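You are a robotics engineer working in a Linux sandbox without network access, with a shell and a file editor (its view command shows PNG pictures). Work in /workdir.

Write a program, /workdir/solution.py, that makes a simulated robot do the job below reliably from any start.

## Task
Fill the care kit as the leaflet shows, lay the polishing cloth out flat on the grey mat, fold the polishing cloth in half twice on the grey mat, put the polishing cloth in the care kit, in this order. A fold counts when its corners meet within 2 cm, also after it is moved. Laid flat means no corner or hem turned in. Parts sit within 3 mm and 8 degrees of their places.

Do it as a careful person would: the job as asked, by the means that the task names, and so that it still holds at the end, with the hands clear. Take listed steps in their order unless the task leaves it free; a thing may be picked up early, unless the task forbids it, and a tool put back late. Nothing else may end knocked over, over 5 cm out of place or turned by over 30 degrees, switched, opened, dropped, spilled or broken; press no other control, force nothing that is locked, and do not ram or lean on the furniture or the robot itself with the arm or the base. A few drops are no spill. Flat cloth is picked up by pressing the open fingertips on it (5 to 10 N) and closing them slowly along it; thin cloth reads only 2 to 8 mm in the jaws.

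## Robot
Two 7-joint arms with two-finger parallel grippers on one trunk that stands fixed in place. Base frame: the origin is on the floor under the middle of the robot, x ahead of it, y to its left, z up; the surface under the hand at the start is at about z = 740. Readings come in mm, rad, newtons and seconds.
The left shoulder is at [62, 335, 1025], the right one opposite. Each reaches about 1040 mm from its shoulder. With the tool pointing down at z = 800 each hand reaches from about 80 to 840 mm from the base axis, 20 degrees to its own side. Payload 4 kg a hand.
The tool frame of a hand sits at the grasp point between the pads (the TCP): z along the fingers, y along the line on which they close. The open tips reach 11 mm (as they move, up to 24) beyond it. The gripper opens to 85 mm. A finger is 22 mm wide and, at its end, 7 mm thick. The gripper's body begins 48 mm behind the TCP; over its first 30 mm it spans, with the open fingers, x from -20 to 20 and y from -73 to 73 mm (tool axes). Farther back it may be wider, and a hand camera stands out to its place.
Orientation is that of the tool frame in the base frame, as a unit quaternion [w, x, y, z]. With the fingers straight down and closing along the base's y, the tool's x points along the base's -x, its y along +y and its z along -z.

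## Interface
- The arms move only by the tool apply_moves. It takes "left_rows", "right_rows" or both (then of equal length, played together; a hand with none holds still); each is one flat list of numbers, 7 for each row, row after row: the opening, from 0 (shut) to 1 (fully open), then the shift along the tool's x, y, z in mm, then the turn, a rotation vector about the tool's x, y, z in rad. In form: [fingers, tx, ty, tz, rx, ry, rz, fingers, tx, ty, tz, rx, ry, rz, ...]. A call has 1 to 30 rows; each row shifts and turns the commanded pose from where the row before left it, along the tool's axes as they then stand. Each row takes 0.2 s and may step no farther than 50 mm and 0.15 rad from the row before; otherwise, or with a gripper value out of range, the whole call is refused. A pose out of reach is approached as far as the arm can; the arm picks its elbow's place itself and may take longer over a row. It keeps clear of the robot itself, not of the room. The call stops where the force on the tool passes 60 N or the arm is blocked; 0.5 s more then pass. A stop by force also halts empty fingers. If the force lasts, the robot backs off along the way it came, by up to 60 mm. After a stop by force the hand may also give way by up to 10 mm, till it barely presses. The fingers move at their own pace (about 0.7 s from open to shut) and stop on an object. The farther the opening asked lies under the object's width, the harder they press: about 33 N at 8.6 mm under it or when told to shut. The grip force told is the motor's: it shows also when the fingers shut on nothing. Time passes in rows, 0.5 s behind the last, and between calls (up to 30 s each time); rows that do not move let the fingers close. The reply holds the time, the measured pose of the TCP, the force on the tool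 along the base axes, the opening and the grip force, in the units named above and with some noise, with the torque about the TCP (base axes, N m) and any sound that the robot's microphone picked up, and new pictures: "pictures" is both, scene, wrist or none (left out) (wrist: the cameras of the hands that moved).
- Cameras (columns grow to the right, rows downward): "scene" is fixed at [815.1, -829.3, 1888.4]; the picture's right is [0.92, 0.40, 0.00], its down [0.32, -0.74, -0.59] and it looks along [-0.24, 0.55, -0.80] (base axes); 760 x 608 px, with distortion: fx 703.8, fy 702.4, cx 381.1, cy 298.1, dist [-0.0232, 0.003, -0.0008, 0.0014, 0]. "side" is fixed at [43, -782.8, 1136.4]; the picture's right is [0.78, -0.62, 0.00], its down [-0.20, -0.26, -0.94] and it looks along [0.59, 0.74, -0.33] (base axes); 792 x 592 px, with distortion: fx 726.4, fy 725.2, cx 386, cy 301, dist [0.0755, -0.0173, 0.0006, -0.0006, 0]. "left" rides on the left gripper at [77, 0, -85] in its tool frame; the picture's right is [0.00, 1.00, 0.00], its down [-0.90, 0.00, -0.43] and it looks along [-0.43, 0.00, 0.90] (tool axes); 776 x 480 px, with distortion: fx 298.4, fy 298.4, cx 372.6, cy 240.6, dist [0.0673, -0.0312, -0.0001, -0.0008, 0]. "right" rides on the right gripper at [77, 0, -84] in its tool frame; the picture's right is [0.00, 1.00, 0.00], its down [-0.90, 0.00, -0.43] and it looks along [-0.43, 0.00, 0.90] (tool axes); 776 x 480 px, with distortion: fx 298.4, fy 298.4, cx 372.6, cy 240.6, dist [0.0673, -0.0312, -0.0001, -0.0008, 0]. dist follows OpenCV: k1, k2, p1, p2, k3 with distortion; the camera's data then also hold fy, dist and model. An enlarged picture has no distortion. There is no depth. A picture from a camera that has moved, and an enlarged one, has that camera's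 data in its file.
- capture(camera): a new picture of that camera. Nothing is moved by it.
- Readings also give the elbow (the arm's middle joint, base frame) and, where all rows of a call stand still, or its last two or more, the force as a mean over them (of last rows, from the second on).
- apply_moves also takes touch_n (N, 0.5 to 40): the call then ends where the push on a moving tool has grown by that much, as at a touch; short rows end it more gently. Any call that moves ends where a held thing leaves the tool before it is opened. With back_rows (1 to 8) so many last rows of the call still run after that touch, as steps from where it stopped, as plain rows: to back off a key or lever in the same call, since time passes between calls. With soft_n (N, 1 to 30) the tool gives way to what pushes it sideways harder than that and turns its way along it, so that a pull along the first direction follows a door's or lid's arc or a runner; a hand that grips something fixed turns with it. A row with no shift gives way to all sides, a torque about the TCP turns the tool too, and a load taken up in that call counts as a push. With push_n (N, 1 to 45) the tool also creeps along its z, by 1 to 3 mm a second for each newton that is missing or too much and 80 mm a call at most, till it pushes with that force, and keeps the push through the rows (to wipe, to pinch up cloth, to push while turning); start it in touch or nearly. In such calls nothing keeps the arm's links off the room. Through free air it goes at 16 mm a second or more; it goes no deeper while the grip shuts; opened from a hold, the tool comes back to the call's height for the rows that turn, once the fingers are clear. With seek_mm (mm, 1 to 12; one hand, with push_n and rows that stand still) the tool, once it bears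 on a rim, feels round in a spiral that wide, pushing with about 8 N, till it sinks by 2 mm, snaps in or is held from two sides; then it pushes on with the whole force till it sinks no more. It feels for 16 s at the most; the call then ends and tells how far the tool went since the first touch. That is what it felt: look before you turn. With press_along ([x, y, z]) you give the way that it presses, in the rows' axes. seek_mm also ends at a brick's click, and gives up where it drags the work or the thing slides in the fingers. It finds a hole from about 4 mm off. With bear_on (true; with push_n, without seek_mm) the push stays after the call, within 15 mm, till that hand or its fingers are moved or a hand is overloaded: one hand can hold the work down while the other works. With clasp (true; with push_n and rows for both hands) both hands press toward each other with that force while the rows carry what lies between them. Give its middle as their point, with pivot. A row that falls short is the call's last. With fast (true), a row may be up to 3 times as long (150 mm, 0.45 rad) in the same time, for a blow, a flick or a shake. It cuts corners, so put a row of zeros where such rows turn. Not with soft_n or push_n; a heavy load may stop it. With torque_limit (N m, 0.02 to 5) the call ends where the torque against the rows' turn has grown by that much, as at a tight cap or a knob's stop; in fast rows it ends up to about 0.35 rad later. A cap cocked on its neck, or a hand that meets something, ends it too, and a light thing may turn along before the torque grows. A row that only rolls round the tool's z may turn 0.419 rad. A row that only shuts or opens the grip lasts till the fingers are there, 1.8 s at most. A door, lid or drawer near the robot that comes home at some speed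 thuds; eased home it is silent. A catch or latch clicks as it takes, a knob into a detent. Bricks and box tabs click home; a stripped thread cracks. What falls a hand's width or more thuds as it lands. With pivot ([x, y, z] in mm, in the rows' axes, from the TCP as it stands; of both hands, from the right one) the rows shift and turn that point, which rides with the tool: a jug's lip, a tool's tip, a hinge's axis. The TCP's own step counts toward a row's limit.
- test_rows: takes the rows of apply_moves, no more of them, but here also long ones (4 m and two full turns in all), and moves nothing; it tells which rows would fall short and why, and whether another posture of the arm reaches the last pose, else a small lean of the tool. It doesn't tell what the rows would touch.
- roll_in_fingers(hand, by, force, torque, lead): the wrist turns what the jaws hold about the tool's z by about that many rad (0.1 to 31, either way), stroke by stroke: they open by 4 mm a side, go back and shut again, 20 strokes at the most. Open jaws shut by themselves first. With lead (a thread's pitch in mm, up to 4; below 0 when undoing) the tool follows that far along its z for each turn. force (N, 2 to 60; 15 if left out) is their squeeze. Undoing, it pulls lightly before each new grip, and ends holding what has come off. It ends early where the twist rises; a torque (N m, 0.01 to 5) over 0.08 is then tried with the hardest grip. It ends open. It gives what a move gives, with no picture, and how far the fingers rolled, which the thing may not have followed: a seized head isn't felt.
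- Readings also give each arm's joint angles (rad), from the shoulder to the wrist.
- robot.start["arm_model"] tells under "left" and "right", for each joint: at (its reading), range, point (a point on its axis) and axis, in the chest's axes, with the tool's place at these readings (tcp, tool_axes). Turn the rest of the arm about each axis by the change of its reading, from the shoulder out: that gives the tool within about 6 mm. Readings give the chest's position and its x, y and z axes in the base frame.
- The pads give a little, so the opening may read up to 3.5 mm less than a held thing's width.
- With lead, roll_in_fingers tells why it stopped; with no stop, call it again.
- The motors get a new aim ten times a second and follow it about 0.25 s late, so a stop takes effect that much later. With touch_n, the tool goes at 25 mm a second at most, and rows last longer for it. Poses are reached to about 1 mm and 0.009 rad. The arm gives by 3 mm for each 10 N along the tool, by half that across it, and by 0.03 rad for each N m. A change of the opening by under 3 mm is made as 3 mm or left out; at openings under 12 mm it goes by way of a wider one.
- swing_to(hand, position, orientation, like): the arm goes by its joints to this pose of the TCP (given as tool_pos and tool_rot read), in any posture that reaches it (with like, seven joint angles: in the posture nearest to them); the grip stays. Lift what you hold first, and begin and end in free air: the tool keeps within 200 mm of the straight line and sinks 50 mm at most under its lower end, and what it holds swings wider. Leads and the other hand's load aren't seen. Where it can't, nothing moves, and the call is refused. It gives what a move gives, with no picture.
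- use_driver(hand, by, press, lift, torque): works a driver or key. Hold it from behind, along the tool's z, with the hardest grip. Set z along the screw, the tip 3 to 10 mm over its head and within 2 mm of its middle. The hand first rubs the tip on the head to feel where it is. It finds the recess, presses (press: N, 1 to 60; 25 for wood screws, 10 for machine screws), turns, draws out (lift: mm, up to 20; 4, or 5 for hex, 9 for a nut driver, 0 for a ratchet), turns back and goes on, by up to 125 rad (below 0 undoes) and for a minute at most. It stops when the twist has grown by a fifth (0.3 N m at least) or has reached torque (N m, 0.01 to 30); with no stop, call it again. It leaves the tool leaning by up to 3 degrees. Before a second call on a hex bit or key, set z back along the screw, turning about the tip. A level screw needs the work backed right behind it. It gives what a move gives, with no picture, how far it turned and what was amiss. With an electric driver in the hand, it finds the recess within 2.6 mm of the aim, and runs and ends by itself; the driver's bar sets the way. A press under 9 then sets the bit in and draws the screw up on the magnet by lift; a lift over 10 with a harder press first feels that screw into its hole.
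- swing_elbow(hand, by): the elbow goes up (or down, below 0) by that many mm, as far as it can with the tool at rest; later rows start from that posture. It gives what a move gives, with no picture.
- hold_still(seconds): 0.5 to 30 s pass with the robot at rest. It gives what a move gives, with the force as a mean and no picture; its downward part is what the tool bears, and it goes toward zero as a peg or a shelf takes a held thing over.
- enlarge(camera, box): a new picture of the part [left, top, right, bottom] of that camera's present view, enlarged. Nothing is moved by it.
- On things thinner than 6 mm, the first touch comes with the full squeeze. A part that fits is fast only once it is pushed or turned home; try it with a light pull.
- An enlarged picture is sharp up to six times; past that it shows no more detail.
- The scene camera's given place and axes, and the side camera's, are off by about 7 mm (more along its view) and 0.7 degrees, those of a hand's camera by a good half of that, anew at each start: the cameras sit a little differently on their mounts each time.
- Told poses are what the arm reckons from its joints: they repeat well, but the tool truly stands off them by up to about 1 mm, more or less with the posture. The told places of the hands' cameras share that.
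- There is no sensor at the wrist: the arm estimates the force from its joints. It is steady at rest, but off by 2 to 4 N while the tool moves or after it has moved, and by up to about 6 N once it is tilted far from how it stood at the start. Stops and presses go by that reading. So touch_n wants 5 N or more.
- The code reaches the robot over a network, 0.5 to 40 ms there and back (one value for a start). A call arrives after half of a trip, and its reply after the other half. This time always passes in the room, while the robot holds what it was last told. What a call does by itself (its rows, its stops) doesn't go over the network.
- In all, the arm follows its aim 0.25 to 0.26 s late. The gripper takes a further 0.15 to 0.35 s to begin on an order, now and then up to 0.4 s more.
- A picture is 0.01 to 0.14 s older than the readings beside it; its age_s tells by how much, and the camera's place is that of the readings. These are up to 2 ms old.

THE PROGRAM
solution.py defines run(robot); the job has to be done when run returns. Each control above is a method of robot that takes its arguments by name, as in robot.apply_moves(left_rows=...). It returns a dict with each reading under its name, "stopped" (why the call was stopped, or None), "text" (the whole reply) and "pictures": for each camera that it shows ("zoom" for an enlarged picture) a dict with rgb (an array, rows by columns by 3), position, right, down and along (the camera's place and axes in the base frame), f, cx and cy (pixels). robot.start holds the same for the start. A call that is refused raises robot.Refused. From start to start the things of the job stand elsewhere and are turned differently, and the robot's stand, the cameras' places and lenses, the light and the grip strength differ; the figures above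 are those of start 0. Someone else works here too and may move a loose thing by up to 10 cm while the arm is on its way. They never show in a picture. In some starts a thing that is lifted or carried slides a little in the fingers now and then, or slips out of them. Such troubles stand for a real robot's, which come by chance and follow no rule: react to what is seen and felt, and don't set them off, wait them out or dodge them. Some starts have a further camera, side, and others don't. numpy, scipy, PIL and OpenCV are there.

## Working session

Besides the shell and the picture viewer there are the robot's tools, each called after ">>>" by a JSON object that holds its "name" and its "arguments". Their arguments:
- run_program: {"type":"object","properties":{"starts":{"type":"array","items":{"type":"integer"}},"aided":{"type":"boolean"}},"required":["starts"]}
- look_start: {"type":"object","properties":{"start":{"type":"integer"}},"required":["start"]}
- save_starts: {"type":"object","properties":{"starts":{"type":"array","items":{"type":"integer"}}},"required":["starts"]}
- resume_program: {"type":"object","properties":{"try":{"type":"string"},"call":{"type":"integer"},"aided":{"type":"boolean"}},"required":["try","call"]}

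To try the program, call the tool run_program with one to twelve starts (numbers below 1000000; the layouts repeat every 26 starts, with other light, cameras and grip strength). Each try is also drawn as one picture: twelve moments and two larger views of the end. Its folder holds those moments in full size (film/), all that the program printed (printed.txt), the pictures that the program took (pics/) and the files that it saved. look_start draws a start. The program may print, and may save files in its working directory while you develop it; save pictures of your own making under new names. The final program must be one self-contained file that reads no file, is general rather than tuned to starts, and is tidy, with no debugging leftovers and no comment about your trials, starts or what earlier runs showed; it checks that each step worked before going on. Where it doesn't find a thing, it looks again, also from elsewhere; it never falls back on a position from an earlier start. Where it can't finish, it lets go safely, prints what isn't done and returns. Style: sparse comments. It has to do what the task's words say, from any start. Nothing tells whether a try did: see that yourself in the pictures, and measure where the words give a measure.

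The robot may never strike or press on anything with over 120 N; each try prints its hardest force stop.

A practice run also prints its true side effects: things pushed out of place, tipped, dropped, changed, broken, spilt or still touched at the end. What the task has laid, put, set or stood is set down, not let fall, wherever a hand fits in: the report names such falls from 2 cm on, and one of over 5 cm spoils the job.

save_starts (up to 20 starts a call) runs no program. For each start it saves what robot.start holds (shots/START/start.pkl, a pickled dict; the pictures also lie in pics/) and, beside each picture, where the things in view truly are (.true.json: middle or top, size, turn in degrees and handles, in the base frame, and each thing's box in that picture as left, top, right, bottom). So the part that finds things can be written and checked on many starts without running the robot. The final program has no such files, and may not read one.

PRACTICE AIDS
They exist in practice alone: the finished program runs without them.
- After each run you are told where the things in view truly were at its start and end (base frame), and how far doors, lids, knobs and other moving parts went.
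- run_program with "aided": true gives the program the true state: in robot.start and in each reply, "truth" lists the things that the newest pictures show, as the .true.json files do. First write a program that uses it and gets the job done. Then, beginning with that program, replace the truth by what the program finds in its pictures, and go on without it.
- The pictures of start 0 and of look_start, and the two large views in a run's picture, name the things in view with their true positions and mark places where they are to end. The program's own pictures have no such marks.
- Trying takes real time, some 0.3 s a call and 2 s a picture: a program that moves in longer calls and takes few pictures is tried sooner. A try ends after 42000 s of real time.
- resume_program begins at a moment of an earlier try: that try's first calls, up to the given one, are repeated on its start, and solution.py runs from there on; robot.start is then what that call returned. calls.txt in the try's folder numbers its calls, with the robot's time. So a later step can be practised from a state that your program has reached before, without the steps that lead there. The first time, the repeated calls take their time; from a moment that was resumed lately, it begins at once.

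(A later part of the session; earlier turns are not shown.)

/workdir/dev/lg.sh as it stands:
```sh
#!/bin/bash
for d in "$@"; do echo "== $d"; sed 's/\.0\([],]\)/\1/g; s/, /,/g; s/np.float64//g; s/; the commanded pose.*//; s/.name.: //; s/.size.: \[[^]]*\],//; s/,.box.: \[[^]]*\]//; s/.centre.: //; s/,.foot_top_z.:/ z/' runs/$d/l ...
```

>>> {"name": "run_program", "arguments": {"starts": [2,3,4,6,22,0,1,7,14,19,11,15], "aided": true}}

```text
start 2: the program ran to its end; ended at 145 s after 38 calls; force stops 0; side effects: none; picture: runs/019_start2/film.png
truly, at the start (base frame, mm): link tube middle [605.0, 343.0, 769.0], turned -121.0 degrees; cleaner bottle middle [523.0, 251.0, 776.0], turned -161.0 degrees; polish tin middle [660.0, 263.0, 754.0], turned 72.0 degrees; black loupe middle [743.0, 316.0, 757.0], turned -96.0 degrees; polishing cloth middle [665.0, 26.0, 748.0], its own corners [[545.0, 4.0, 741.0], [524.0, -85.0, 748.0], [785.0, -22.0, 741.0], [710.0, 206.0, 742.0]], 44% lying open; grey mat top [665.0, -10.0, 740.0], turned -90.0 degrees; care kit top [607.0, -332.0, 745.0], turned -90.0 degrees; care kit middle [645.0, -332.0, 753.0], turned -90.0 degrees
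truly, at the end (base frame, mm): link tube middle [605.0, 343.0, 769.0], turned -121.0 degrees; cleaner bottle middle [523.0, 251.0, 776.0], turned -161.0 degrees; polish tin middle [660.0, 263.0, 754.0], turned 72.0 degrees; black loupe middle [743.0, 316.0, 757.0], turned -96.0 degrees; polishing cloth middle [632.0, 11.0, 744.0], its own corners [[563.0, -98.0, 741.0], [546.0, -100.0, 741.0], [764.0, -9.0, 741.0], [761.0, -10.0, 741.0]], 40% lying open; grey mat top [665.0, -10.0, 740.0], turned -90.0 degrees; care kit top [607.0, -332.0, 745.0], turned -90.0 degrees; care kit middle [645.0, -332.0, 753.0], turned -90.0 degrees; care kit leaflet middle [973.0, 25.0, 873.0], turned -78.0 degrees

start 3: the program ran to its end; ended at 175 s after 38 calls; force stops 0; side effects: none; picture: runs/019_start3/film.png
truly, at the start (base frame, mm): link tube middle [771.0, 270.0, 769.0], turned -60.0 degrees; cleaner bottle middle [721.0, 241.0, 776.0], turned 149.0 degrees; polish tin middle [671.0, 306.0, 754.0], turned 82.0 degrees; black loupe middle [607.0, 369.0, 757.0], turned 38.0 degrees; polishing cloth middle [703.0, 17.0, 748.0], its own corners [[582.0, 40.0, 741.0], [531.0, -36.0, 749.0], [797.0, -73.0, 741.0], [809.0, 169.0, 742.0]], 44% lying open; grey mat top [715.0, -10.0, 740.0], turned -90.0 degrees; care kit top [657.0, -332.0, 745.0], turned -90.0 degrees; care kit middle [695.0, -332.0, 753.0], turned -90.0 degrees
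truly, at the end (base frame, mm): link tube middle [771.0, 270.0, 769.0], turned -60.0 degrees; cleaner bottle middle [721.0, 241.0, 776.0], turned 149.0 degrees; polish tin middle [671.0, 306.0, 754.0], turned 82.0 degrees; black loupe middle [607.0, 369.0, 757.0], turned 38.0 degrees; polishing cloth middle [687.0, 7.0, 745.0], its own corners [[603.0, -82.0, 741.0], [595.0, -85.0, 741.0], [803.0, -42.0, 743.0], [806.0, -39.0, 741.0]], 36% lying open; grey mat top [715.0, -10.0, 740.0], turned -90.0 degrees; care kit top [657.0, -332.0, 745.0], turned -90.0 degrees; care kit middle [695.0, -332.0, 753.0], turned -90.0 degrees; care kit leaflet middle [972.0, 6.0, 873.0], turned -92.0 degrees

start 4: the program ran to its end; ended at 19 s after 5 calls; force stops 0; side effects: ck cloth is still touched; picture: runs/019_start4/film.png
truly, at the start (base frame, mm): link tube middle [554.0, 398.0, 769.0], turned 162.0 degrees; cleaner bottle middle [542.0, 258.0, 776.0], turned -160.0 degrees; polish tin middle [718.0, 300.0, 754.0], turned -124.0 degrees; black loupe middle [609.0, 278.0, 757.0], turned -77.0 degrees; polishing cloth middle [602.0, 53.0, 748.0], its own corners [[488.0, 96.0, 741.0], [424.0, 30.0, 749.0], [683.0, -49.0, 741.0], [736.0, 184.0, 742.0]], 45% lying open; grey mat top [615.0, 40.0, 740.0], turned -90.0 degrees; care kit top [557.0, -282.0, 745.0], turned -90.0 degrees; care kit middle [595.0, -282.0, 753.0], turned -90.0 degrees; care kit leaflet middle [915.0, -130.0, 873.0], turned -79.0 degrees
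truly, at the end (base frame, mm): link tube middle [554.0, 398.0, 769.0], turned 162.0 degrees; cleaner bottle middle [542.0, 258.0, 776.0], turned -160.0 degrees; polish tin middle [718.0, 300.0, 754.0], turned -124.0 degrees; black loupe middle [609.0, 278.0, 757.0], turned -77.0 degrees; polishing cloth middle [459.0, -63.0, 865.0], its own corners [[518.0, -40.0, 741.0], [400.0, -104.0, 791.0], [481.0, -57.0, 1026.0], [485.0, -121.0, 805.0]], 11% lying open; grey mat top [615.0, 40.0, 740.0], turned -90.0 degrees; care kit top [557.0, -282.0, 745.0], turned -90.0 degrees; care kit middle [595.0, -282.0, 753.0], turned -90.0 degrees

start 6: the program ran to its end; ended at 178 s after 38 calls; force stops 0; side effects: none; picture: runs/019_start6/film.png
truly, at the start (base frame, mm): link tube middle [772.0, 351.0, 769.0], turned 83.0 degrees; cleaner bottle middle [702.0, 399.0, 776.0], turned -2.0 degrees; polish tin middle [556.0, 255.0, 754.0], turned -10.0 degrees; black loupe middle [458.0, 287.0, 757.0], turned -9.0 degrees; polishing cloth middle [657.0, 15.0, 747.0], its own corners [[539.0, -15.0, 741.0], [522.0, -103.0, 745.0], [781.0, -24.0, 741.0], [693.0, 198.0, 741.0]], 44% lying open; grey mat top [615.0, -10.0, 740.0], turned -90.0 degrees; care kit top [557.0, -332.0, 745.0], turned -90.0 degrees; care kit middle [595.0, -332.0, 753.0], turned -90.0 degrees; care kit leaflet middle [911.0, -109.0, 873.0], turned -96.0 degrees
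truly, at the end (base frame, mm): link tube middle [772.0, 351.0, 769.0], turned 83.0 degrees; cleaner bottle middle [702.0, 399.0, 776.0], turned -2.0 degrees; polish tin middle [556.0, 255.0, 754.0], turned -10.0 degrees; black loupe middle [458.0, 287.0, 757.0], turned -9.0 degrees; polishing cloth middle [594.0, 7.0, 745.0], its own corners [[526.0, -107.0, 741.0], [516.0, -110.0, 741.0], [724.0, -12.0, 743.0], [728.0, -6.0, 741.0]], 40% lying open; grey mat top [615.0, -10.0, 740.0], turned -90.0 degrees; care kit top [557.0, -332.0, 745.0], turned -90.0 degrees; care kit middle [595.0, -332.0, 753.0], turned -90.0 degrees; care kit leaflet middle [911.0, -109.0, 873.0], turned -96.0 degrees

start 22: the program ran to its end; ended at 191 s after 40 calls; force stops 0; side effects: none; picture: runs/019_start22/film.png
truly, at the start (base frame, mm): link tube middle [545.0, 220.0, 769.0], turned -13.0 degrees; cleaner bottle middle [485.0, 217.0, 776.0], turned -133.0 degrees; polish tin middle [779.0, 361.0, 754.0], turned 42.0 degrees; black loupe middle [630.0, 279.0, 757.0], turned 17.0 degrees; polishing cloth middle [634.0, 23.0, 748.0], its own corners [[516.0, 58.0, 741.0], [458.0, -13.0, 748.0], [721.0, -74.0, 741.0], [754.0, 164.0, 741.0]], 44% lying open; grey mat top [665.0, -10.0, 740.0], turned -90.0 degrees; care kit top [607.0, -332.0, 745.0], turned -90.0 degrees; care kit middle [645.0, -332.0, 753.0], turned -90.0 degrees
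truly, at the end (base frame, mm): link tube middle [545.0, 220.0, 769.0], turned -13.0 degrees; cleaner bottle middle [485.0, 217.0, 776.0], turned -133.0 degrees; polish tin middle [779.0, 361.0, 754.0], turned 42.0 degrees; black loupe middle [630.0, 279.0, 757.0], turned 17.0 degrees; polishing cloth middle [631.0, 6.0, 746.0], its own corners [[526.0, -92.0, 741.0], [549.0, -99.0, 740.0], [770.0, -20.0, 741.0], [748.0, -21.0, 741.0]], 43% lying open; grey mat top [665.0, -10.0, 740.0], turned -90.0 degrees; care kit top [607.0, -332.0, 745.0], turned -90.0 degrees; care kit middle [645.0, -332.0, 753.0], turned -90.0 degrees; care kit leaflet middle [982.0, -93.0, 873.0], turned -100.0 degrees

start 0: the program ran to its end; ended at 101 s after 37 calls; force stops 0; side effects: none; picture: runs/019_start0/film.png
truly, at the start (base frame, mm): link tube middle [605.0, 358.0, 769.0], turned -48.0 degrees; cleaner bottle middle [671.0, 206.0, 776.0], turned 177.0 degrees; polish tin middle [589.0, 259.0, 754.0], turned 154.0 degrees; black loupe middle [766.0, 289.0, 757.0], turned -10.0 degrees; polishing cloth middle [627.0, -71.0, 748.0], its own corners [[506.0, -50.0, 741.0], [457.0, -130.0, 749.0], [724.0, -157.0, 741.0], [728.0, 84.0, 742.0]], 44% lying open; grey mat top [615.0, -60.0, 740.0], turned -90.0 degrees; care kit top [557.0, -382.0, 745.0], turned -90.0 degrees; care kit middle [595.0, -382.0, 753.0], turned -90.0 degrees; care kit leaflet middle [884.0, -69.0, 873.0], turned -89.0 degrees
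truly, at the end (base frame, mm): link tube middle [605.0, 358.0, 769.0], turned -48.0 degrees; cleaner bottle middle [671.0, 210.0, 776.0], turned 167.0 degrees; polish tin middle [589.0, 259.0, 754.0], turned 154.0 degrees; black loupe middle [766.0, 289.0, 757.0], turned -10.0 degrees; polishing cloth middle [573.0, -366.0, 756.0], its own corners [[668.0, -346.0, 746.0], [642.0, -431.0, 748.0], [627.0, -452.0, 746.0], [656.0, -360.0, 757.0]], 27% lying open; grey mat top [615.0, -60.0, 740.0], turned -90.0 degrees; care kit top [557.0, -382.0, 745.0], turned -90.0 degrees; care kit middle [595.0, -382.0, 753.0], turned -90.0 degrees; steel clamp nut middle [478.0, -744.0, 755.0], turned -90.0 degrees; care kit leaflet middle [884.0, -69.0, 873.0], turned -89.0 degrees; tool rest middle [545.0, -766.0, 765.0], turned -90.0 degrees; clamp board middle [512.0, -766.0, 753.0], turned -90.0 degrees; brass bearing cap middle [618.0, -770.0, 752.0], turned -90.0 degrees; steel clamp nut middle [478.0, -788.0, 755.0], turned -90.0 degrees

start 1: the program ran to its end; ended at 104 s after 39 calls; force stops 0; side effects: none; picture: runs/019_start1/film.png
truly, at the start (base frame, mm): link tube middle [663.0, 289.0, 769.0], turned 45.0 degrees; cleaner bottle middle [741.0, 306.0, 776.0], turned 0.0 degrees; polish tin middle [769.0, 427.0, 754.0], turned 79.0 degrees; black loupe middle [667.0, 229.0, 757.0], turned 131.0 degrees; polishing cloth middle [710.0, -27.0, 748.0], its own corners [[600.0, 24.0, 741.0], [531.0, -37.0, 748.0], [783.0, -134.0, 741.0], [853.0, 94.0, 741.0]], 44% lying open; grey mat top [715.0, -10.0, 740.0], turned -90.0 degrees; care kit top [657.0, -332.0, 745.0], turned -90.0 degrees
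truly, at the end (base frame, mm): link tube middle [663.0, 289.0, 769.0], turned 45.0 degrees; cleaner bottle middle [741.0, 306.0, 776.0], turned 0.0 degrees; polish tin middle [769.0, 427.0, 754.0], turned 79.0 degrees; black loupe middle [667.0, 229.0, 757.0], turned 131.0 degrees; polishing cloth middle [672.0, -338.0, 749.0], its own corners [[746.0, -423.0, 746.0], [730.0, -410.0, 746.0], [753.0, -389.0, 754.0], [718.0, -425.0, 746.0]], 28% lying open; grey mat top [715.0, -10.0, 740.0], turned -90.0 degrees; care kit top [657.0, -332.0, 745.0], turned -90.0 degrees; care kit middle [695.0, -332.0, 753.0], turned -90.0 degrees; steel clamp nut middle [578.0, -694.0, 755.0], turned -90.0 degrees; tool rest middle [645.0, -716.0, 765.0], turned -90.0 degrees; clamp board middle [612.0, -716.0, 753.0], turned -90.0 degrees; brass bearing cap middle [718.0, -720.0, 752.0], turned -90.0 degrees; steel clamp nut middle [578.0, -738.0, 755.0], turned -90.0 degrees

start 7: the program ran to its end; ended at 105 s after 41 calls; force stops 0; side effects: none; picture: runs/019_start7/film.png
truly, at the start (base frame, mm): link tube middle [718.0, 203.0, 769.0], turned 174.0 degrees; cleaner bottle middle [400.0, 178.0, 776.0], turned 180.0 degrees; polish tin middle [541.0, 337.0, 754.0], turned -51.0 degrees; black loupe middle [557.0, 218.0, 757.0], turned 67.0 degrees; polishing cloth middle [546.0, -59.0, 748.0], its own corners [[426.0, -30.0, 741.0], [374.0, -103.0, 742.0], [635.0, -151.0, 741.0], [660.0, 88.0, 742.0]], 44% lying open; grey mat top [565.0, -60.0, 740.0], turned -90.0 degrees; care kit top [507.0, -382.0, 745.0], turned -90.0 degrees; care kit middle [545.0, -382.0, 753.0], turned -90.0 degrees
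truly, at the end (base frame, mm): link tube middle [718.0, 203.0, 769.0], turned 174.0 degrees; cleaner bottle middle [400.0, 178.0, 776.0], turned 180.0 degrees; polish tin middle [541.0, 337.0, 754.0], turned -51.0 degrees; black loupe middle [557.0, 218.0, 757.0], turned 67.0 degrees; polishing cloth middle [524.0, -369.0, 758.0], its own corners [[619.0, -332.0, 746.0], [589.0, -438.0, 746.0], [585.0, -449.0, 746.0], [606.0, -336.0, 750.0]], 27% lying open; grey mat top [565.0, -60.0, 740.0], turned -90.0 degrees; care kit top [507.0, -382.0, 745.0], turned -90.0 degrees; care kit middle [545.0, -382.0, 753.0], turned -90.0 degrees; tool rest middle [495.0, -766.0, 765.0], turned -90.0 degrees; clamp board middle [462.0, -766.0, 753.0], turned -90.0 degrees; brass bearing cap middle [568.0, -770.0, 752.0], turned -90.0 degrees; care kit leaflet middle [848.0, -254.0, 873.0], turned -87.0 degrees

start 14: the program ran to its end; ended at 43 s after 14 calls; force stops 0; side effects: none; picture: runs/019_start14/film.png
truly, at the start (base frame, mm): link tube middle [388.0, 343.0, 769.0], turned 60.0 degrees; cleaner bottle middle [617.0, 380.0, 776.0], turned 22.0 degrees; polish tin middle [444.0, 495.0, 754.0], turned 142.0 degrees; black loupe middle [621.0, 303.0, 757.0], turned -77.0 degrees; polishing cloth middle [592.0, 107.0, 748.0], its own corners [[471.0, 107.0, 741.0], [433.0, 33.0, 742.0], [697.0, 27.0, 742.0], [673.0, 272.0, 743.0]], 44% lying open; grey mat top [565.0, 90.0, 740.0], turned -90.0 degrees; care kit top [507.0, -232.0, 745.0], turned -90.0 degrees; care kit middle [545.0, -232.0, 753.0], turned -90.0 degrees
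truly, at the end (base frame, mm): link tube middle [388.0, 343.0, 769.0], turned 60.0 degrees; cleaner bottle middle [617.0, 380.0, 776.0], turned 22.0 degrees; polish tin middle [444.0, 495.0, 754.0], turned 142.0 degrees; black loupe middle [621.0, 303.0, 757.0], turned -77.0 degrees; polishing cloth middle [513.0, 155.0, 746.0], its own corners [[385.0, 227.0, 741.0], [498.0, -43.0, 741.0], [644.0, 141.0, 743.0], [431.0, 290.0, 741.0]], 61% lying open; grey mat top [565.0, 90.0, 740.0], turned -90.0 degrees; care kit top [507.0, -232.0, 745.0], turned -90.0 degrees; care kit middle [545.0, -232.0, 753.0], turned -90.0 degrees; care kit leaflet middle [842.0, -79.0, 873.0], turned -93.0 degrees

start 19: the program ran to its end; ended at 104 s after 38 calls; force stops 0; side effects: none; picture: runs/019_start19/film.png
truly, at the start (base frame, mm): link tube middle [679.0, 487.0, 769.0], turned -84.0 degrees; cleaner bottle middle [479.0, 480.0, 776.0], turned 174.0 degrees; polish tin middle [703.0, 408.0, 754.0], turned 132.0 degrees; black loupe middle [498.0, 306.0, 757.0], turned 138.0 degrees; polishing cloth middle [687.0, 155.0, 747.0], its own corners [[565.0, 168.0, 741.0], [521.0, 91.0, 744.0], [788.0, 74.0, 741.0], [782.0, 315.0, 742.0]], 44% lying open; grey mat top [665.0, 90.0, 740.0], turned -90.0 degrees; care kit top [607.0, -232.0, 745.0], turned -90.0 degrees; care kit middle [645.0, -232.0, 753.0], turned -90.0 degrees
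truly, at the end (base frame, mm): link tube middle [679.0, 487.0, 769.0], turned -84.0 degrees; cleaner bottle middle [479.0, 480.0, 776.0], turned 174.0 degrees; polish tin middle [703.0, 408.0, 754.0], turned 132.0 degrees; black loupe middle [498.0, 306.0, 757.0], turned 138.0 degrees; polishing cloth middle [611.0, -232.0, 750.0], its own corners [[685.0, -309.0, 747.0], [681.0, -306.0, 746.0], [679.0, -291.0, 753.0], [691.0, -288.0, 746.0]], 27% lying open; grey mat top [665.0, 90.0, 740.0], turned -90.0 degrees; care kit top [607.0, -232.0, 745.0], turned -90.0 degrees; care kit middle [645.0, -232.0, 753.0], turned -90.0 degrees; steel clamp nut middle [528.0, -594.0, 755.0], turned -90.0 degrees; tool rest middle [595.0, -616.0, 765.0], turned -90.0 degrees; clamp board middle [562.0, -616.0, 753.0], turned -90.0 degrees; brass bearing cap middle [668.0, -620.0, 752.0], turned -90.0 degrees; care kit leaflet middle [953.0, 16.0, 873.0], turned -93.0 degrees; steel clamp nut middle [528.0, -638.0, 755.0], turned -90.0 degrees

start 11: the program ran to its end; ended at 115 s after 38 calls; force stops 0; side effects: none; picture: runs/019_start11/film.png
truly, at the start (base frame, mm): link tube middle [680.0, 305.0, 769.0], turned 121.0 degrees; cleaner bottle middle [550.0, 344.0, 776.0], turned -97.0 degrees; polish tin middle [574.0, 265.0, 754.0], turned -179.0 degrees; black loupe middle [710.0, 255.0, 757.0], turned -129.0 degrees; polishing cloth middle [709.0, 42.0, 748.0], its own corners [[589.0, 17.0, 741.0], [571.0, -70.0, 742.0], [826.0, -7.0, 741.0], [750.0, 224.0, 742.0]], 44% lying open; grey mat top [665.0, 40.0, 740.0], turned -90.0 degrees; care kit top [607.0, -282.0, 745.0], turned -90.0 degrees; care kit middle [645.0, -282.0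, 753.0], turned -90.0 degrees
truly, at the end (base frame, mm): link tube middle [680.0, 305.0, 769.0], turned 121.0 degrees; cleaner bottle middle [550.0, 344.0, 776.0], turned -97.0 degrees; polish tin middle [574.0, 265.0, 754.0], turned -179.0 degrees; black loupe middle [710.0, 255.0, 757.0], turned -129.0 degrees; polishing cloth middle [628.0, -261.0, 757.0], its own corners [[736.0, -233.0, 768.0], [684.0, -335.0, 746.0], [680.0, -349.0, 748.0], [718.0, -247.0, 760.0]], 28% lying open; grey mat top [665.0, 40.0, 740.0], turned -90.0 degrees; care kit top [607.0, -282.0, 745.0], turned -90.0 degrees; care kit middle [645.0, -282.0, 753.0], turned -90.0 degrees; steel clamp nut middle [528.0, -644.0, 755.0], turned -90.0 degrees; tool rest middle [595.0, -666.0, 765.0], turned -90.0 degrees; clamp board middle [562.0, -666.0, 753.0], turned -90.0 degrees; brass bearing cap middle [668.0, -670.0, 752.0], turned -90.0 degrees; steel clamp nut middle [528.0, -688.0, 755.0], turned -90.0 degrees

start 15: the program ran to its end; ended at 103 s after 40 calls; force stops 0; side effects: none; picture: runs/019_start15/film.png
truly, at the start (base frame, mm): link tube middle [622.0, 295.0, 769.0], turned -102.0 degrees; cleaner bottle middle [617.0, 244.0, 776.0], turned 176.0 degrees; polish tin middle [752.0, 318.0, 754.0], turned -35.0 degrees; black loupe middle [493.0, 286.0, 757.0], turned -165.0 degrees; polishing cloth middle [561.0, 19.0, 748.0], its own corners [[441.0, 35.0, 741.0], [395.0, -40.0, 742.0], [659.0, -67.0, 741.0], [658.0, 176.0, 742.0]], 45% lying open; grey mat top [565.0, -10.0, 740.0], turned -90.0 degrees; care kit top [507.0, -332.0, 745.0], turned -90.0 degrees; care kit middle [545.0, -332.0, 753.0], turned -90.0 degrees
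truly, at the end (base frame, mm): link tube middle [622.0, 295.0, 769.0], turned -102.0 degrees; cleaner bottle middle [617.0, 244.0, 776.0], turned 176.0 degrees; polish tin middle [752.0, 318.0, 754.0], turned -35.0 degrees; black loupe middle [493.0, 286.0, 757.0], turned -165.0 degrees; polishing cloth middle [512.0, -336.0, 749.0], its own corners [[577.0, -420.0, 746.0], [559.0, -407.0, 745.0], [584.0, -398.0, 756.0], [570.0, -396.0, 747.0]], 27% lying open; grey mat top [565.0, -10.0, 740.0], turned -90.0 degrees; care kit top [507.0, -332.0, 745.0], turned -90.0 degrees; care kit middle [545.0, -332.0, 753.0], turned -90.0 degrees; steel clamp nut middle [428.0, -694.0, 755.0], turned -90.0 degrees; tool rest middle [495.0, -716.0, 765.0], turned -90.0 degrees; clamp board middle [462.0, -716.0, 753.0], turned -90.0 degrees; care kit leaflet middle [867.0, 12.0, 873.0], turned -76.0 degrees; brass bearing cap middle [568.0, -720.0, 752.0], turned -90.0 degrees; steel clamp nut middle [428.0, -738.0, 755.0], turned -90.0 degrees
```

```bash
cd /workdir; dev/lg.sh 019_start{2,3,6,22} | grep -e TRIAL -e '==' | sed 's/TRIAL //; s/\. / /g; s/\.\]/]/g; s/  */ /g' | cut -c1-140; dev/lg.sh 019_start{4,14} | sed 's/ p=\[[^]]*\]//g' | cut -c1-150
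```

```text
== 019_start2
(14,3.2,22,6) upper edge 0 upper [21 20.5] lag [3.4 1.3] [2.9,3.6] left over [ 9 4 12.8 16.6]
(5,7,22,6) upper edge 3 upper [16.4 13.6] lag [10.1 8.2] [9.6,9] left over [3.8 3.8 1.6 3.8]
(30,7,22,6) upper edge 3 upper [20.8 19.1] lag [0.3 8.9] [9.1,9.9] left over [9.5 8.5 3.2 2.9]
(1,3.2,22,6) upper edge 3 upper [ 8.6 11 ] lag [8.8 8 ] [3.6,2.9] left over [-1.2 5.1 -0.7 1.5]
(5,3.2,22,6) upper edge 1 upper [18.3 14.2] lag [ 6.2 10.9] [4.1,3.9] left over [4.7 1.5 2.1 1.4]
(14,7,6,6) upper edge 0 upper [17.7 17.2] lag [ 2.2 11.7] [9.6,10.6] left over [ 4.1 1.7 2.2 -2.6]
(14,1.8,22,6) upper edge 1 upper [17.8 16.2] lag [8.2 3.9] [4.1,2.9] left over [-4.3 -0.6 2.4 8.5]
(14,7,22,6) upper edge 1 upper [19.3 12.8] lag [2.6 5.7] [10.2,9.5] left over [ 7.5 0.9 0.8 -4 ]
(14,3.2,6,6) upper edge 2 upper [19 16.4] lag [1.8 6.9] [4.3,5] left over [12.6 13.5 1.5 4.1]
(14,3.2,22,3) upper edge 2 upper [13.3 15.6] lag [0.8 5.3] [2.3,7.3] left over [-2.8 -3.7 2.6 0.4]
== 019_start3
(5,3.2,22,6) upper edge 4 upper [ 9.7 18.3] lag [7.5 6.8] [6,5.3] left over [-1.4 3.6 7.1 8.4]
(14,7,6,6) upper edge 2 upper [20.6 17 ] lag [3.2 6.3] [9.6,9] left over [8.2 4.7 7.2 5 ]
(14,1.8,22,6) upper edge 3 upper [17.6 14.4] lag [8.3 4 ] [2.8,2.9] left over [9.3 4.5 1.9 5.4]
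(14,7,22,6) upper edge 5 upper [22.2 16.9] lag [5.7 6.4] [7.7,8.5] left over [0.2 3.5 4.6 3.2]
(14,3.2,6,6) upper edge 3 upper [19.2 17.2] lag [1.4 4.9] [3.7,4] left over [11.7 11.4 7 8.5]
(14,3.2,22,3) upper edge 3 upper [12.5 17.2] lag [9.3 8.9] [5.4,3.6] left over [-5.4 -3.4 3.2 0.4]
(14,3.2,22,6) upper edge 2 upper [16.7 17.3] lag [5.1 4.9] [4.7,5] left over [-1.7 -1.9 6.6 11.2]
(5,7,22,6) upper edge 2 upper [19.2 19.8] lag [ 9.5 14.4] [10.8,9.2] left over [3.6 4.3 3.9 2.5]
(30,7,22,6) upper edge 0 upper [14.4 27.6] lag [ 1.7 21.6] [7.8,8.6] left over [7.8 6.3 4.7 3.1]
(1,3.2,22,6) upper edge 0 upper [ 9.4 14.7] lag [9.8 7.9] [6.2,3.5] left over [-2.3 4.7 4.5 5.9]
== 019_start6
(30,7,22,6) upper edge 3 upper [27.5 23.6] lag [7.4 2.2] [13.3,7.2] left over [ 2.1 4.9 11.1 13.1]
(1,3.2,22,6) upper edge 4 upper [10.5 0.5] lag [3.5 1.3] [7.7,1.7] left over [ 5.7 9.2 -0.7 -2.3]
(5,3.2,22,6) upper edge 2 upper [19.1 20.2] lag [ 1.9 12.2] [7.6,6.5] left over [2.8 2.1 5.8 6.7]
(14,7,6,6) upper edge 1 upper [20.4 13.7] lag [3.7 0.4] [11.3,12.1] left over [-0.2 0.2 -0.9 -0.9]
(14,1.8,22,6) upper edge 2 upper [22 18.3] lag [12.7 13.6] [2.9,6] left over [-1.1 3.2 -0.2 -4.3]
(14,7,22,6) upper edge -2 upper [21.5 19.8] lag [4.7 7.5] [13.6,11.6] left over [ 4.7 6.2 3.3 -3.3]
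(14,3.2,6,6) upper edge -4 upper [24.2 18.6] lag [8.8 0.5] [6.1,4.7] left over [12.2 7.6 3.8 9 ]
(14,3.2,22,3) upper edge -1 upper [17.9 15.6] lag [2.6 3.9] [6,5.8] left over [3.6 2.6 0.5 0.6]
(14,3.2,22,6) upper edge -2 upper [19.3 17.4] lag [3.6 4 ] [6.8,5.8] left over [6 4.1 1.7 1.7]
(5,7,22,6) upper edge -1 upper [17.9 17.9] lag [-0.1 4.8] [13,13.3] left over [6.8 5.4 1.4 1.8]
== 019_start22
(14,1.8,22,6) upper edge -12 upper [24.2 22.3] lag [22.9 20.2] [-1,3] left over [ 0.4 9.9 11.9 1.2]
(14,7,22,6) upper edge -17 upper [15.8 18.4] lag [-2.8 0.9] [6.2,8] left over [8.5 9.2 2.8 4.2]
(14,3.2,6,6) upper edge -13 upper [ 9.8 17.4] lag [-6.7 1.3] [0.8,5.2] left over [6.9 1.3 2.2 5.7]
(14,3.2,22,3) upper edge -11 upper [12.3 12.9] lag [3.7 1.9] [3.9,3.7] left over [-6.8 -0.3 -1.7 -3.9]
(14,3.2,22,6) upper edge -14 upper [10.7 21 ] lag [-2.6 3.5] [1.4,5.5] left over [ 5.3 3.2 3.4 14 ]
(5,7,22,6) upper edge -10 upper [ 9.1 18.9] lag [-4.5 9.9] [5.9,8.6] left over [ 2.9 -0.6 2.2 -4.8]
(30,7,22,6) upper edge -11 upper [17.2 17.5] lag [0.6 0.7] [5.3,8.9] left over [-3.8 -2.9 3.9 3.2]
(1,3.2,22,6) upper edge -14 upper [15.5 18.6] lag [4.5 8.8] [2.1,4.5] left over [6 7.2 4.2 7.6]
(5,3.2,22,6) upper edge -10 upper [ 8.3 20.1] lag [-2.1 11.6] [1.7,4.2] left over [4.1 0 4.1 2.9]
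(14,7,6,6) upper edge -11 upper [14 17] lag [-5.4 0.6] [5.4,8.3] left over [1.3 3.2 2 3.2]
== 019_start4
2
[3] t=16.0 gather | l F=[0.7,-0.4,2] w=7.2 gf=8.1 | r F=[0.5,0.2,3] w=3.5 gf=3.2
    <4> stopped in row 10 (left hand): the held thing left the tool
TROUBLE Slipped('the left hand lost its hold')
[4] t=18.6 trouble | l F=[1.6,-1.2,1] w=0.0 gf=18.9 | r F=[0.1,1.9,-0.5] w=2.0 gf=23.7
== 019_start14
(50,5,3.2,22,44,36)
[3] t=16.9 gather | l F=[2.4,-0.4,4.7] w=2.8 gf=4.8 | r F=[1.3,0.7,3.8] w=2.0 gf=21.2
half 100
    <13> stops so far: 1 stopped in row 9 (left hand): the arm was blocked (arm near the other arm)
TROUBLE Blocked('stopped in row 9 (left hand): the arm was blocked (arm near the other arm)
[13] t=41.9 trouble | l F=[-1.3,1.1,0.1] w=36.0 gf=0.1 | r F=[1.9,-0.8,-0.2] w=35.6 gf=0.1
    <14> stops so far: 1
```

```bash
cd /workdir; dev/lg.sh 019_start{0,1,7,19,11,15} | grep -v -e '^half' -e ' laid ' -e '^tilts' | sed 's/ p=\[[^]]*\]//g; s/F=\[[^,]*,[^,]*,/Fz=[/g; s/,741\]/]/g; s/^\[[0-9]*\] //; s/\(\.[0-9]\)[0-9]*/\1/g' | awk '/^==/{n=0} /gather/{n++; if(n<3) next} {print}' | cut -c1-130
```

```text
== 019_start0
(50,8,5,22,44,36)
   cloth fold1 [[478,-113],[467,-112],[748,-6,745],[750,-6]] 0.5 752.0
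upper edge 2.8 half 65.2
t=63.9 gather | r Fz=[4.8] w=7.7 gf=12.8 | l Fz=[2] w=6.5 gf=12.6
   cloth hang [[680,7],[739,-60,755],[755,-63,765],[695,6]]
t=67.5 hang | l Fz=[-1.9] w=2.4 gf=32.6 | r Fz=[0.1] w=7.7 gf=12.7
   cloth fold2 [[678,4],[707,-64],[702,-68],[696,7,740]] 0.3 765.0
t=86.8 plough | l Fz=[1.4] w=2.7 gf=33.1 | r Fz=[3.4] w=7.1 gf=13.9
   cloth hang [[668,-342,746],[653,-433,762],[659,-445,793],[666,-349,747]]
t=92.0 hang | l Fz=[-2.5] w=2.4 gf=33.1 | r Fz=[-0.9] w=2.0 gf=33.1
   cloth kit [[668,-346,746],[642,-431,748],[627,-452,746],[656,-360,757]] 0.2 783.0
== 019_start1
(50,5,5,22,44,46)
   cloth fold1 [[553,-102],[579,-100],[852,28,743],[828,-29]] 0.5 752.0
upper edge 19.0 half 70.7
t=70.1 gather | r Fz=[2.4] w=2.4 gf=24.7 | l Fz=[0.8] w=2.4 gf=24.5
   cloth hang [[817,-76,753],[814,-81,786],[833,-43,747],[839,-84,785]]
t=73.7 hang | l Fz=[-2.8] w=2.4 gf=24.8 | r Fz=[2] w=2.4 gf=24.4
   cloth fold2 [[793,-74],[758,-82],[801,-41,747],[762,-88,742]] 0.2 758.0
t=90.6 plough | l Fz=[2] w=8.1 gf=11.7 | r Fz=[3.9] w=3.6 gf=3.2
   cloth hang [[746,-425,768],[749,-411,776],[767,-390,767],[764,-423,801]]
t=95.5 hang | l Fz=[-4.4] w=7.5 gf=11.2 | r Fz=[1.4] w=3.3 gf=2.7
   cloth kit [[746,-423,746],[730,-410,746],[753,-389,754],[718,-425,746]] 0.2 762.0
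== 019_start7
(50,8,5,22,15,0)
   cloth fold1 [[430,-115],[416,-112,742],[697,-7,746],[701,-8]] 0.5 753.0
upper edge 5.0 half 65.7
t=64.0 gather | r Fz=[4.1] w=6.8 gf=18.4 | l Fz=[4.6] w=2.0 gf=41.3
   cloth hang [[699,-27],[708,-62,756],[730,-58,766],[704,-17]]
t=67.9 hang | l Fz=[0.4] w=2.0 gf=42.0 | r Fz=[-1.1] w=6.8 gf=17.6
   cloth fold2 [[698,-25],[675,-66,742],[663,-73,742],[706,-12,743]] 0.2 777.0
t=84.4 scoop | l Fz=[0.3] w=1.6 gf=41.9 | r Fz=[2.7] w=1.6 gf=41.8
   cloth hang [[618,-326,746],[604,-438,769],[617,-440,786],[608,-332,749]]
t=91.1 hang | l Fz=[0.9] w=1.6 gf=41.6 | r Fz=[-1.3] w=1.6 gf=41.6
    <34> left hand out of reach,approached as far as the arm can: row 8 (row 8: the arm would meet the robot's body; short by 10.0
    <35> left hand out of reach,approached as far as the arm can: row 1 (row 1: the arm would meet the robot's body; short by 19.0
    <36> left hand out of reach,approached as far as the arm can: row 1 (row 1: the arm would meet the robot's body; short by 19.0
    <37> left hand out of reach,approached as far as the arm can: row 1 (row 1: the arm would meet the robot's body; short by 19.0
    <38> left hand out of reach,approached as far as the arm can: row 1 (row 1: the arm would meet the robot's body; short by 19.0
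    <39> left hand out of reach,approached as far as the arm can: row 1 (row 1: the arm would meet the robot's body; short by 19.0
    <40> left hand out of reach,approached as far as the arm can: row 1 (row 1: the arm would meet the robot's body; short by 19.0
TROUBLE Blocked('a pose is out of reach')
t=104.2 trouble | l Fz=[-0.2] w=76.8 gf=0.0 | r Fz=[-0.7] w=76.8 gf=0.1
== 019_start19
(50,8,7,22,30,46)
   cloth fold1 [[532,-92],[519,-88],[800,20,745],[794,9]] 0.5 752.0
upper edge 8.2 half 66.5
t=69.4 gather | r Fz=[6] w=3.2 gf=9.6 | l Fz=[3.6] w=3.2 gf=5.3
   cloth hang [[777,-73,760],[776,-69,765],[786,-60,760],[777,-57,752]]
t=73.0 hang | l Fz=[0.7] w=3.2 gf=5.0 | r Fz=[0.5] w=2.8 gf=9.3
   cloth fold2 [[733,-75],[725,-72],[735,-62,747],[741,-61]] 0.2 759.0
t=90.2 plough | l Fz=[3.3] w=2.8 gf=32.6 | r Fz=[3.4] w=4.8 gf=6.2
   cloth hang [[702,-308,779],[700,-306,782],[705,-292,788],[702,-288,774]]
t=94.6 hang | l Fz=[-2.2] w=2.8 gf=33.0 | r Fz=[-0.8] w=4.8 gf=6.2
   cloth kit [[685,-309,747],[681,-306,746],[679,-291,753],[691,-288,746]] 0.2 771.0
== 019_start11
(50,5,7,22,30,36)
   cloth fold1 [[519,-102],[513,-105,742],[796,-1,749],[794,-4]] 0.5 750.0
upper edge 0.6 half 66.1
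t=78.7 gather | r Fz=[4.6] w=6.7 gf=22.9 | l Fz=[6.1] w=3.5 gf=7.4
   cloth hang [[722,-7],[772,-59,754],[794,-69,767],[728,13,740]]
t=82.4 hang | l Fz=[-0.4] w=3.2 gf=6.8 | r Fz=[-0.3] w=6.4 gf=21.2
   cloth fold2 [[722,-7],[741,-57],[729,-70,746],[728,15,740]] 0.3 776.0
t=99.7 plough | l Fz=[2.5] w=4.9 gf=7.4 | r Fz=[2.6] w=2.0 gf=38.5
   cloth hang [[743,-203,759],[703,-330,758],[725,-350,794],[735,-215,762]]
t=105.6 hang | l Fz=[-1.5] w=4.3 gf=5.2 | r Fz=[-0.4] w=2.0 gf=38.6
   cloth kit [[736,-233,768],[684,-335,746],[680,-349,748],[718,-247,760]] 0.2 784.0
== 019_start15
(50,5,5,22,10,0)
   cloth fold1 [[424,-109],[419,-105,743],[699,0,748],[688,-16,740]] 0.5 752.0
upper edge 8.3 half 68.0
t=61.1 gather | r Fz=[4.5] w=2.5 gf=28.4 | l Fz=[2.8] w=7.2 gf=14.3
   cloth hang [[725,-80,762],[697,-85,778],[738,-65,762],[725,-68,772]]
t=65.1 hang | l Fz=[-1.2] w=7.2 gf=13.0 | r Fz=[-2.6] w=2.5 gf=28.5
   cloth fold2 [[668,-81],[640,-77,740],[674,-68,753],[660,-65]] 0.2 762.0
t=81.3 scoop | l Fz=[3] w=2.2 gf=28.9 | r Fz=[-0.5] w=3.6 gf=5.4
   cloth hang [[605,-422,796],[597,-408,810],[621,-400,792],[608,-396,806]]
t=87.7 hang | l Fz=[-0.9] w=2.2 gf=28.7 | r Fz=[0.5] w=3.6 gf=4.9
    <33> left hand out of reach,approached as far as the arm can: row 11 (row 11: the arm would meet the robot's body; short by 27
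    <34> left hand out of reach,approached as far as the arm can: row 1 (row 1: the arm would meet the robot's body; short by 28.0
    <35> left hand out of reach,approached as far as the arm can: row 1 (row 1: the arm would meet the robot's body; short by 28.0
    <36> left hand out of reach,approached as far as the arm can: row 1 (row 1: the arm would meet the robot's body; short by 28.0
    <37> left hand out of reach,approached as far as the arm can: row 1 (row 1: the arm would meet the robot's body; short by 28.0
    <38> left hand out of reach,approached as far as the arm can: row 1 (row 1: the arm would meet the robot's body; short by 28.0
    <39> left hand out of reach,approached as far as the arm can: row 1 (row 1: the arm would meet the robot's body; short by 28.0
TROUBLE Blocked('a pose is out of reach')
t=102.7 trouble | l Fz=[2.6] w=85.3 gf=0.0 | r Fz=[-0.9] w=85.3 gf=0.1
```

```bash
cd /workdir && ls && ls src dev && wc -l src/* dev/*.py && cat src/a_base.py src/b_view.py
```

```text
dev
pics
runs
shots
solution.py
src
start0
view
dev:
core0.py
crop.py
last.sh
lg.sh
mont.py
off.py
spy.py
t1.py
t2.py
truth.py
x1.py
x2.py
x3.py
x4.py
x5.py
x6.py
x7.py
x8.py
x9.py
y1.py
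y2.py
z1.py
z2.py
z3.py

src:
a_base.py
b_view.py
c_site.py
f_arms.py
   67 src/a_base.py
   88 src/b_view.py
  122 src/c_site.py
  143 src/f_arms.py
  157 dev/core0.py
   10 dev/crop.py
   14 dev/mont.py
   11 dev/off.py
   31 dev/spy.py
    8 dev/t1.py
   13 dev/t2.py
    9 dev/truth.py
   22 dev/x1.py
   24 dev/x2.py
   62 dev/x3.py
  101 dev/x4.py
   31 dev/x5.py
   99 dev/x6.py
   17 dev/x7.py
  104 dev/x8.py
  111 dev/x9.py
   51 dev/y1.py
   13 dev/y2.py
   68 dev/z1.py
  120 dev/z2.py
   55 dev/z3.py
 1551 total
"""Fill the care kit, spread the polishing cloth, fold it twice and lay it in the kit."""
import math
import re
from collections import namedtuple

import cv2
import numpy as np
from scipy import ndimage
from scipy.optimize import least_squares
from scipy.spatial.transform import Rotation

HANDS = ("left", "right")
SIDE = {"left": 1, "right": -1}
TABLE = 740.0
UP = np.array([0.0, 0.0, 1.0])


class Trouble(Exception):
    """A step that could not be done."""


def vec(*values):
    return np.array(values, float)


def norm(v):
    return float(np.linalg.norm(v))


def unit(v):
    return v / max(norm(v), 1e-9)


def level(p, z=0.0):
    return vec(p[0], p[1], z)


def heading(degrees):
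    return vec(math.cos(math.radians(degrees)), math.sin(math.radians(degrees)), 0)


def bearing(v):
    return math.degrees(math.atan2(v[1], v[0]))


def wrap(angle, period=360):
    return (angle + period / 2) % period - period / 2


def turn(axis, degrees):
    return Rotation.from_rotvec(unit(axis) * math.radians(degrees)).as_matrix()


def aim(azimuth=0.0, lean=0.0):
    """Tool axes with the camera on the azimuth side and the fingers leaning that way."""
    return Rotation.from_euler("ZY", [azimuth, -lean], degrees=True).as_matrix() @ np.diag([1.0, -1.0, -1.0])


def tip_length(width):
    return math.sqrt(57.15 ** 2 - (width / 2 - 6) ** 2) - 32.83


def circle(count):
    angles = np.arange(count) * 2 * math.pi / count
    return np.stack([np.cos(angles), np.sin(angles), np.zeros(count)], 1)


# ---------------------------------------------------------------- pictures

class View:
    """A picture with its camera; `mount` is the camera's (shared, refined) mounting error."""

    def __init__(self, picture, mount, tool=None):
        self.rgb = np.asarray(picture["rgb"], np.float32)
        self.focal = vec(picture["f"], picture.get("fy", picture["f"]))
        self.centre = vec(picture["cx"], picture["cy"])
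        self.dist = vec(*picture.get("dist", [0] * 5))
        self.told_place = vec(*picture["position"])
        self.told_axes = np.array([picture[k] for k in ("right", "down", "along")], float).T
        self.mount = mount
        self.clear = np.ones(self.rgb.shape[:2], np.float32)
        if tool is not None:
            self.hide_hand(*tool)

    def pose(self, mount=None):
        mount = self.mount if mount is None else mount
        return (self.told_place + self.told_axes @ mount[:3],
                self.told_axes @ Rotation.from_rotvec(mount[3:] / 300).as_matrix())

    def distort(self, x, y):
        k1, k2, p1, p2, k3 = self.dist
        r2 = np.minimum(x * x + y * y, 2.6)
        gain = 1 + r2 * (k1 + r2 * (k2 + r2 * k3))
        return (x * gain + 2 * p1 * x * y + p2 * (r2 + 2 * x * x),
                y * gain + p1 * (r2 + 2 * y * y) + 2 * p2 * x * y)

    def project(self, points):
        place, axes = self.pose()
        q = (points - place) @ axes
        depth = np.maximum(q[..., 2], 1.0)
        x, y = np.clip(q[..., 0] / depth, -20, 20), np.clip(q[..., 1] / depth, -20, 20)
        return np.stack(self.distort(x, y), -1) * self.focal + self.centre

    def rays(self, pixels):
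        seen = (pixels - self.centre) / self.focal
        ideal = seen.copy()
        for _ in range(12):
            ideal += seen - np.stack(self.distort(ideal[..., 0], ideal[..., 1]), -1)
        return np.concatenate([ideal, np.ones_like(ideal[..., :1])], -1)

    def hit(self, rays, z, mount=None):
        place, axes = self.pose(mount)
        way = rays @ axes.T
        return place + way * ((z - place[2]) / np.minimum(way[..., 2], -1e-3))[..., None]

    def pixel_size(self, points):
        place, axes = self.pose()
        return (points - place) @ axes[:, 2] / self.focal[0]

    def sample(self, image, points):
        """Values of an image of this view at a 2-D array of points in the room."""
        uv = self.project(points).astype(np.float32)
        return cv2.remap(image, uv[..., 0], uv[..., 1], cv2.INTER_LINEAR, borderValue=0)

    def hide(self, corners):
        outline = cv2.convexHull(np.clip(self.project(corners), -3000, 3000).astype(np.int32))
        cv2.fillConvexPoly(self.clear, outline, 0.0)

    def hide_hand(self, place, axes, width):
        tip, half = tip_length(width), width / 2
        boxes = [(22, -45, 45, -75, -50)]
        for s in (1, -1):
            boxes += [(13, s * (half - 1.5), s * (half + 10), tip - 42, tip + 1.5),
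                      (16, s * (half - 1.5), s * (half + 20), tip - 62, tip - 36),
                      (18, s * max(half - 18, 0), s * (half + 30), -75, tip - 54)]
        for x, y0, y1, z0, z1 in boxes:
            self.hide(place + np.array([[a, b, c] for a in (-x, x) for b in (y0, y1) for c in (z0, z1)]) @ axes.T)


class Chart:
    """A level grid of points; rows run along `yaw`, columns to the left of it."""

    def __init__(self, centre, half, cell, yaw=0.0):
        self.cell, self.ahead, self.left = cell, heading(yaw), heading(yaw + 90)
        self.origin = centre - self.ahead * half[0] - self.left * half[1]
        self.points = self.place(*np.mgrid[:int(2 * half[0] / cell) + 1, :int(2 * half[1] / cell) + 1])

    def place(self, row, col):
        return self.origin + self.cell * (np.multiply.outer(row, self.ahead) + np.multiply.outer(col, self.left))


def peak(image):
    return np.unravel_index(np.argmax(image), image.shape)
```

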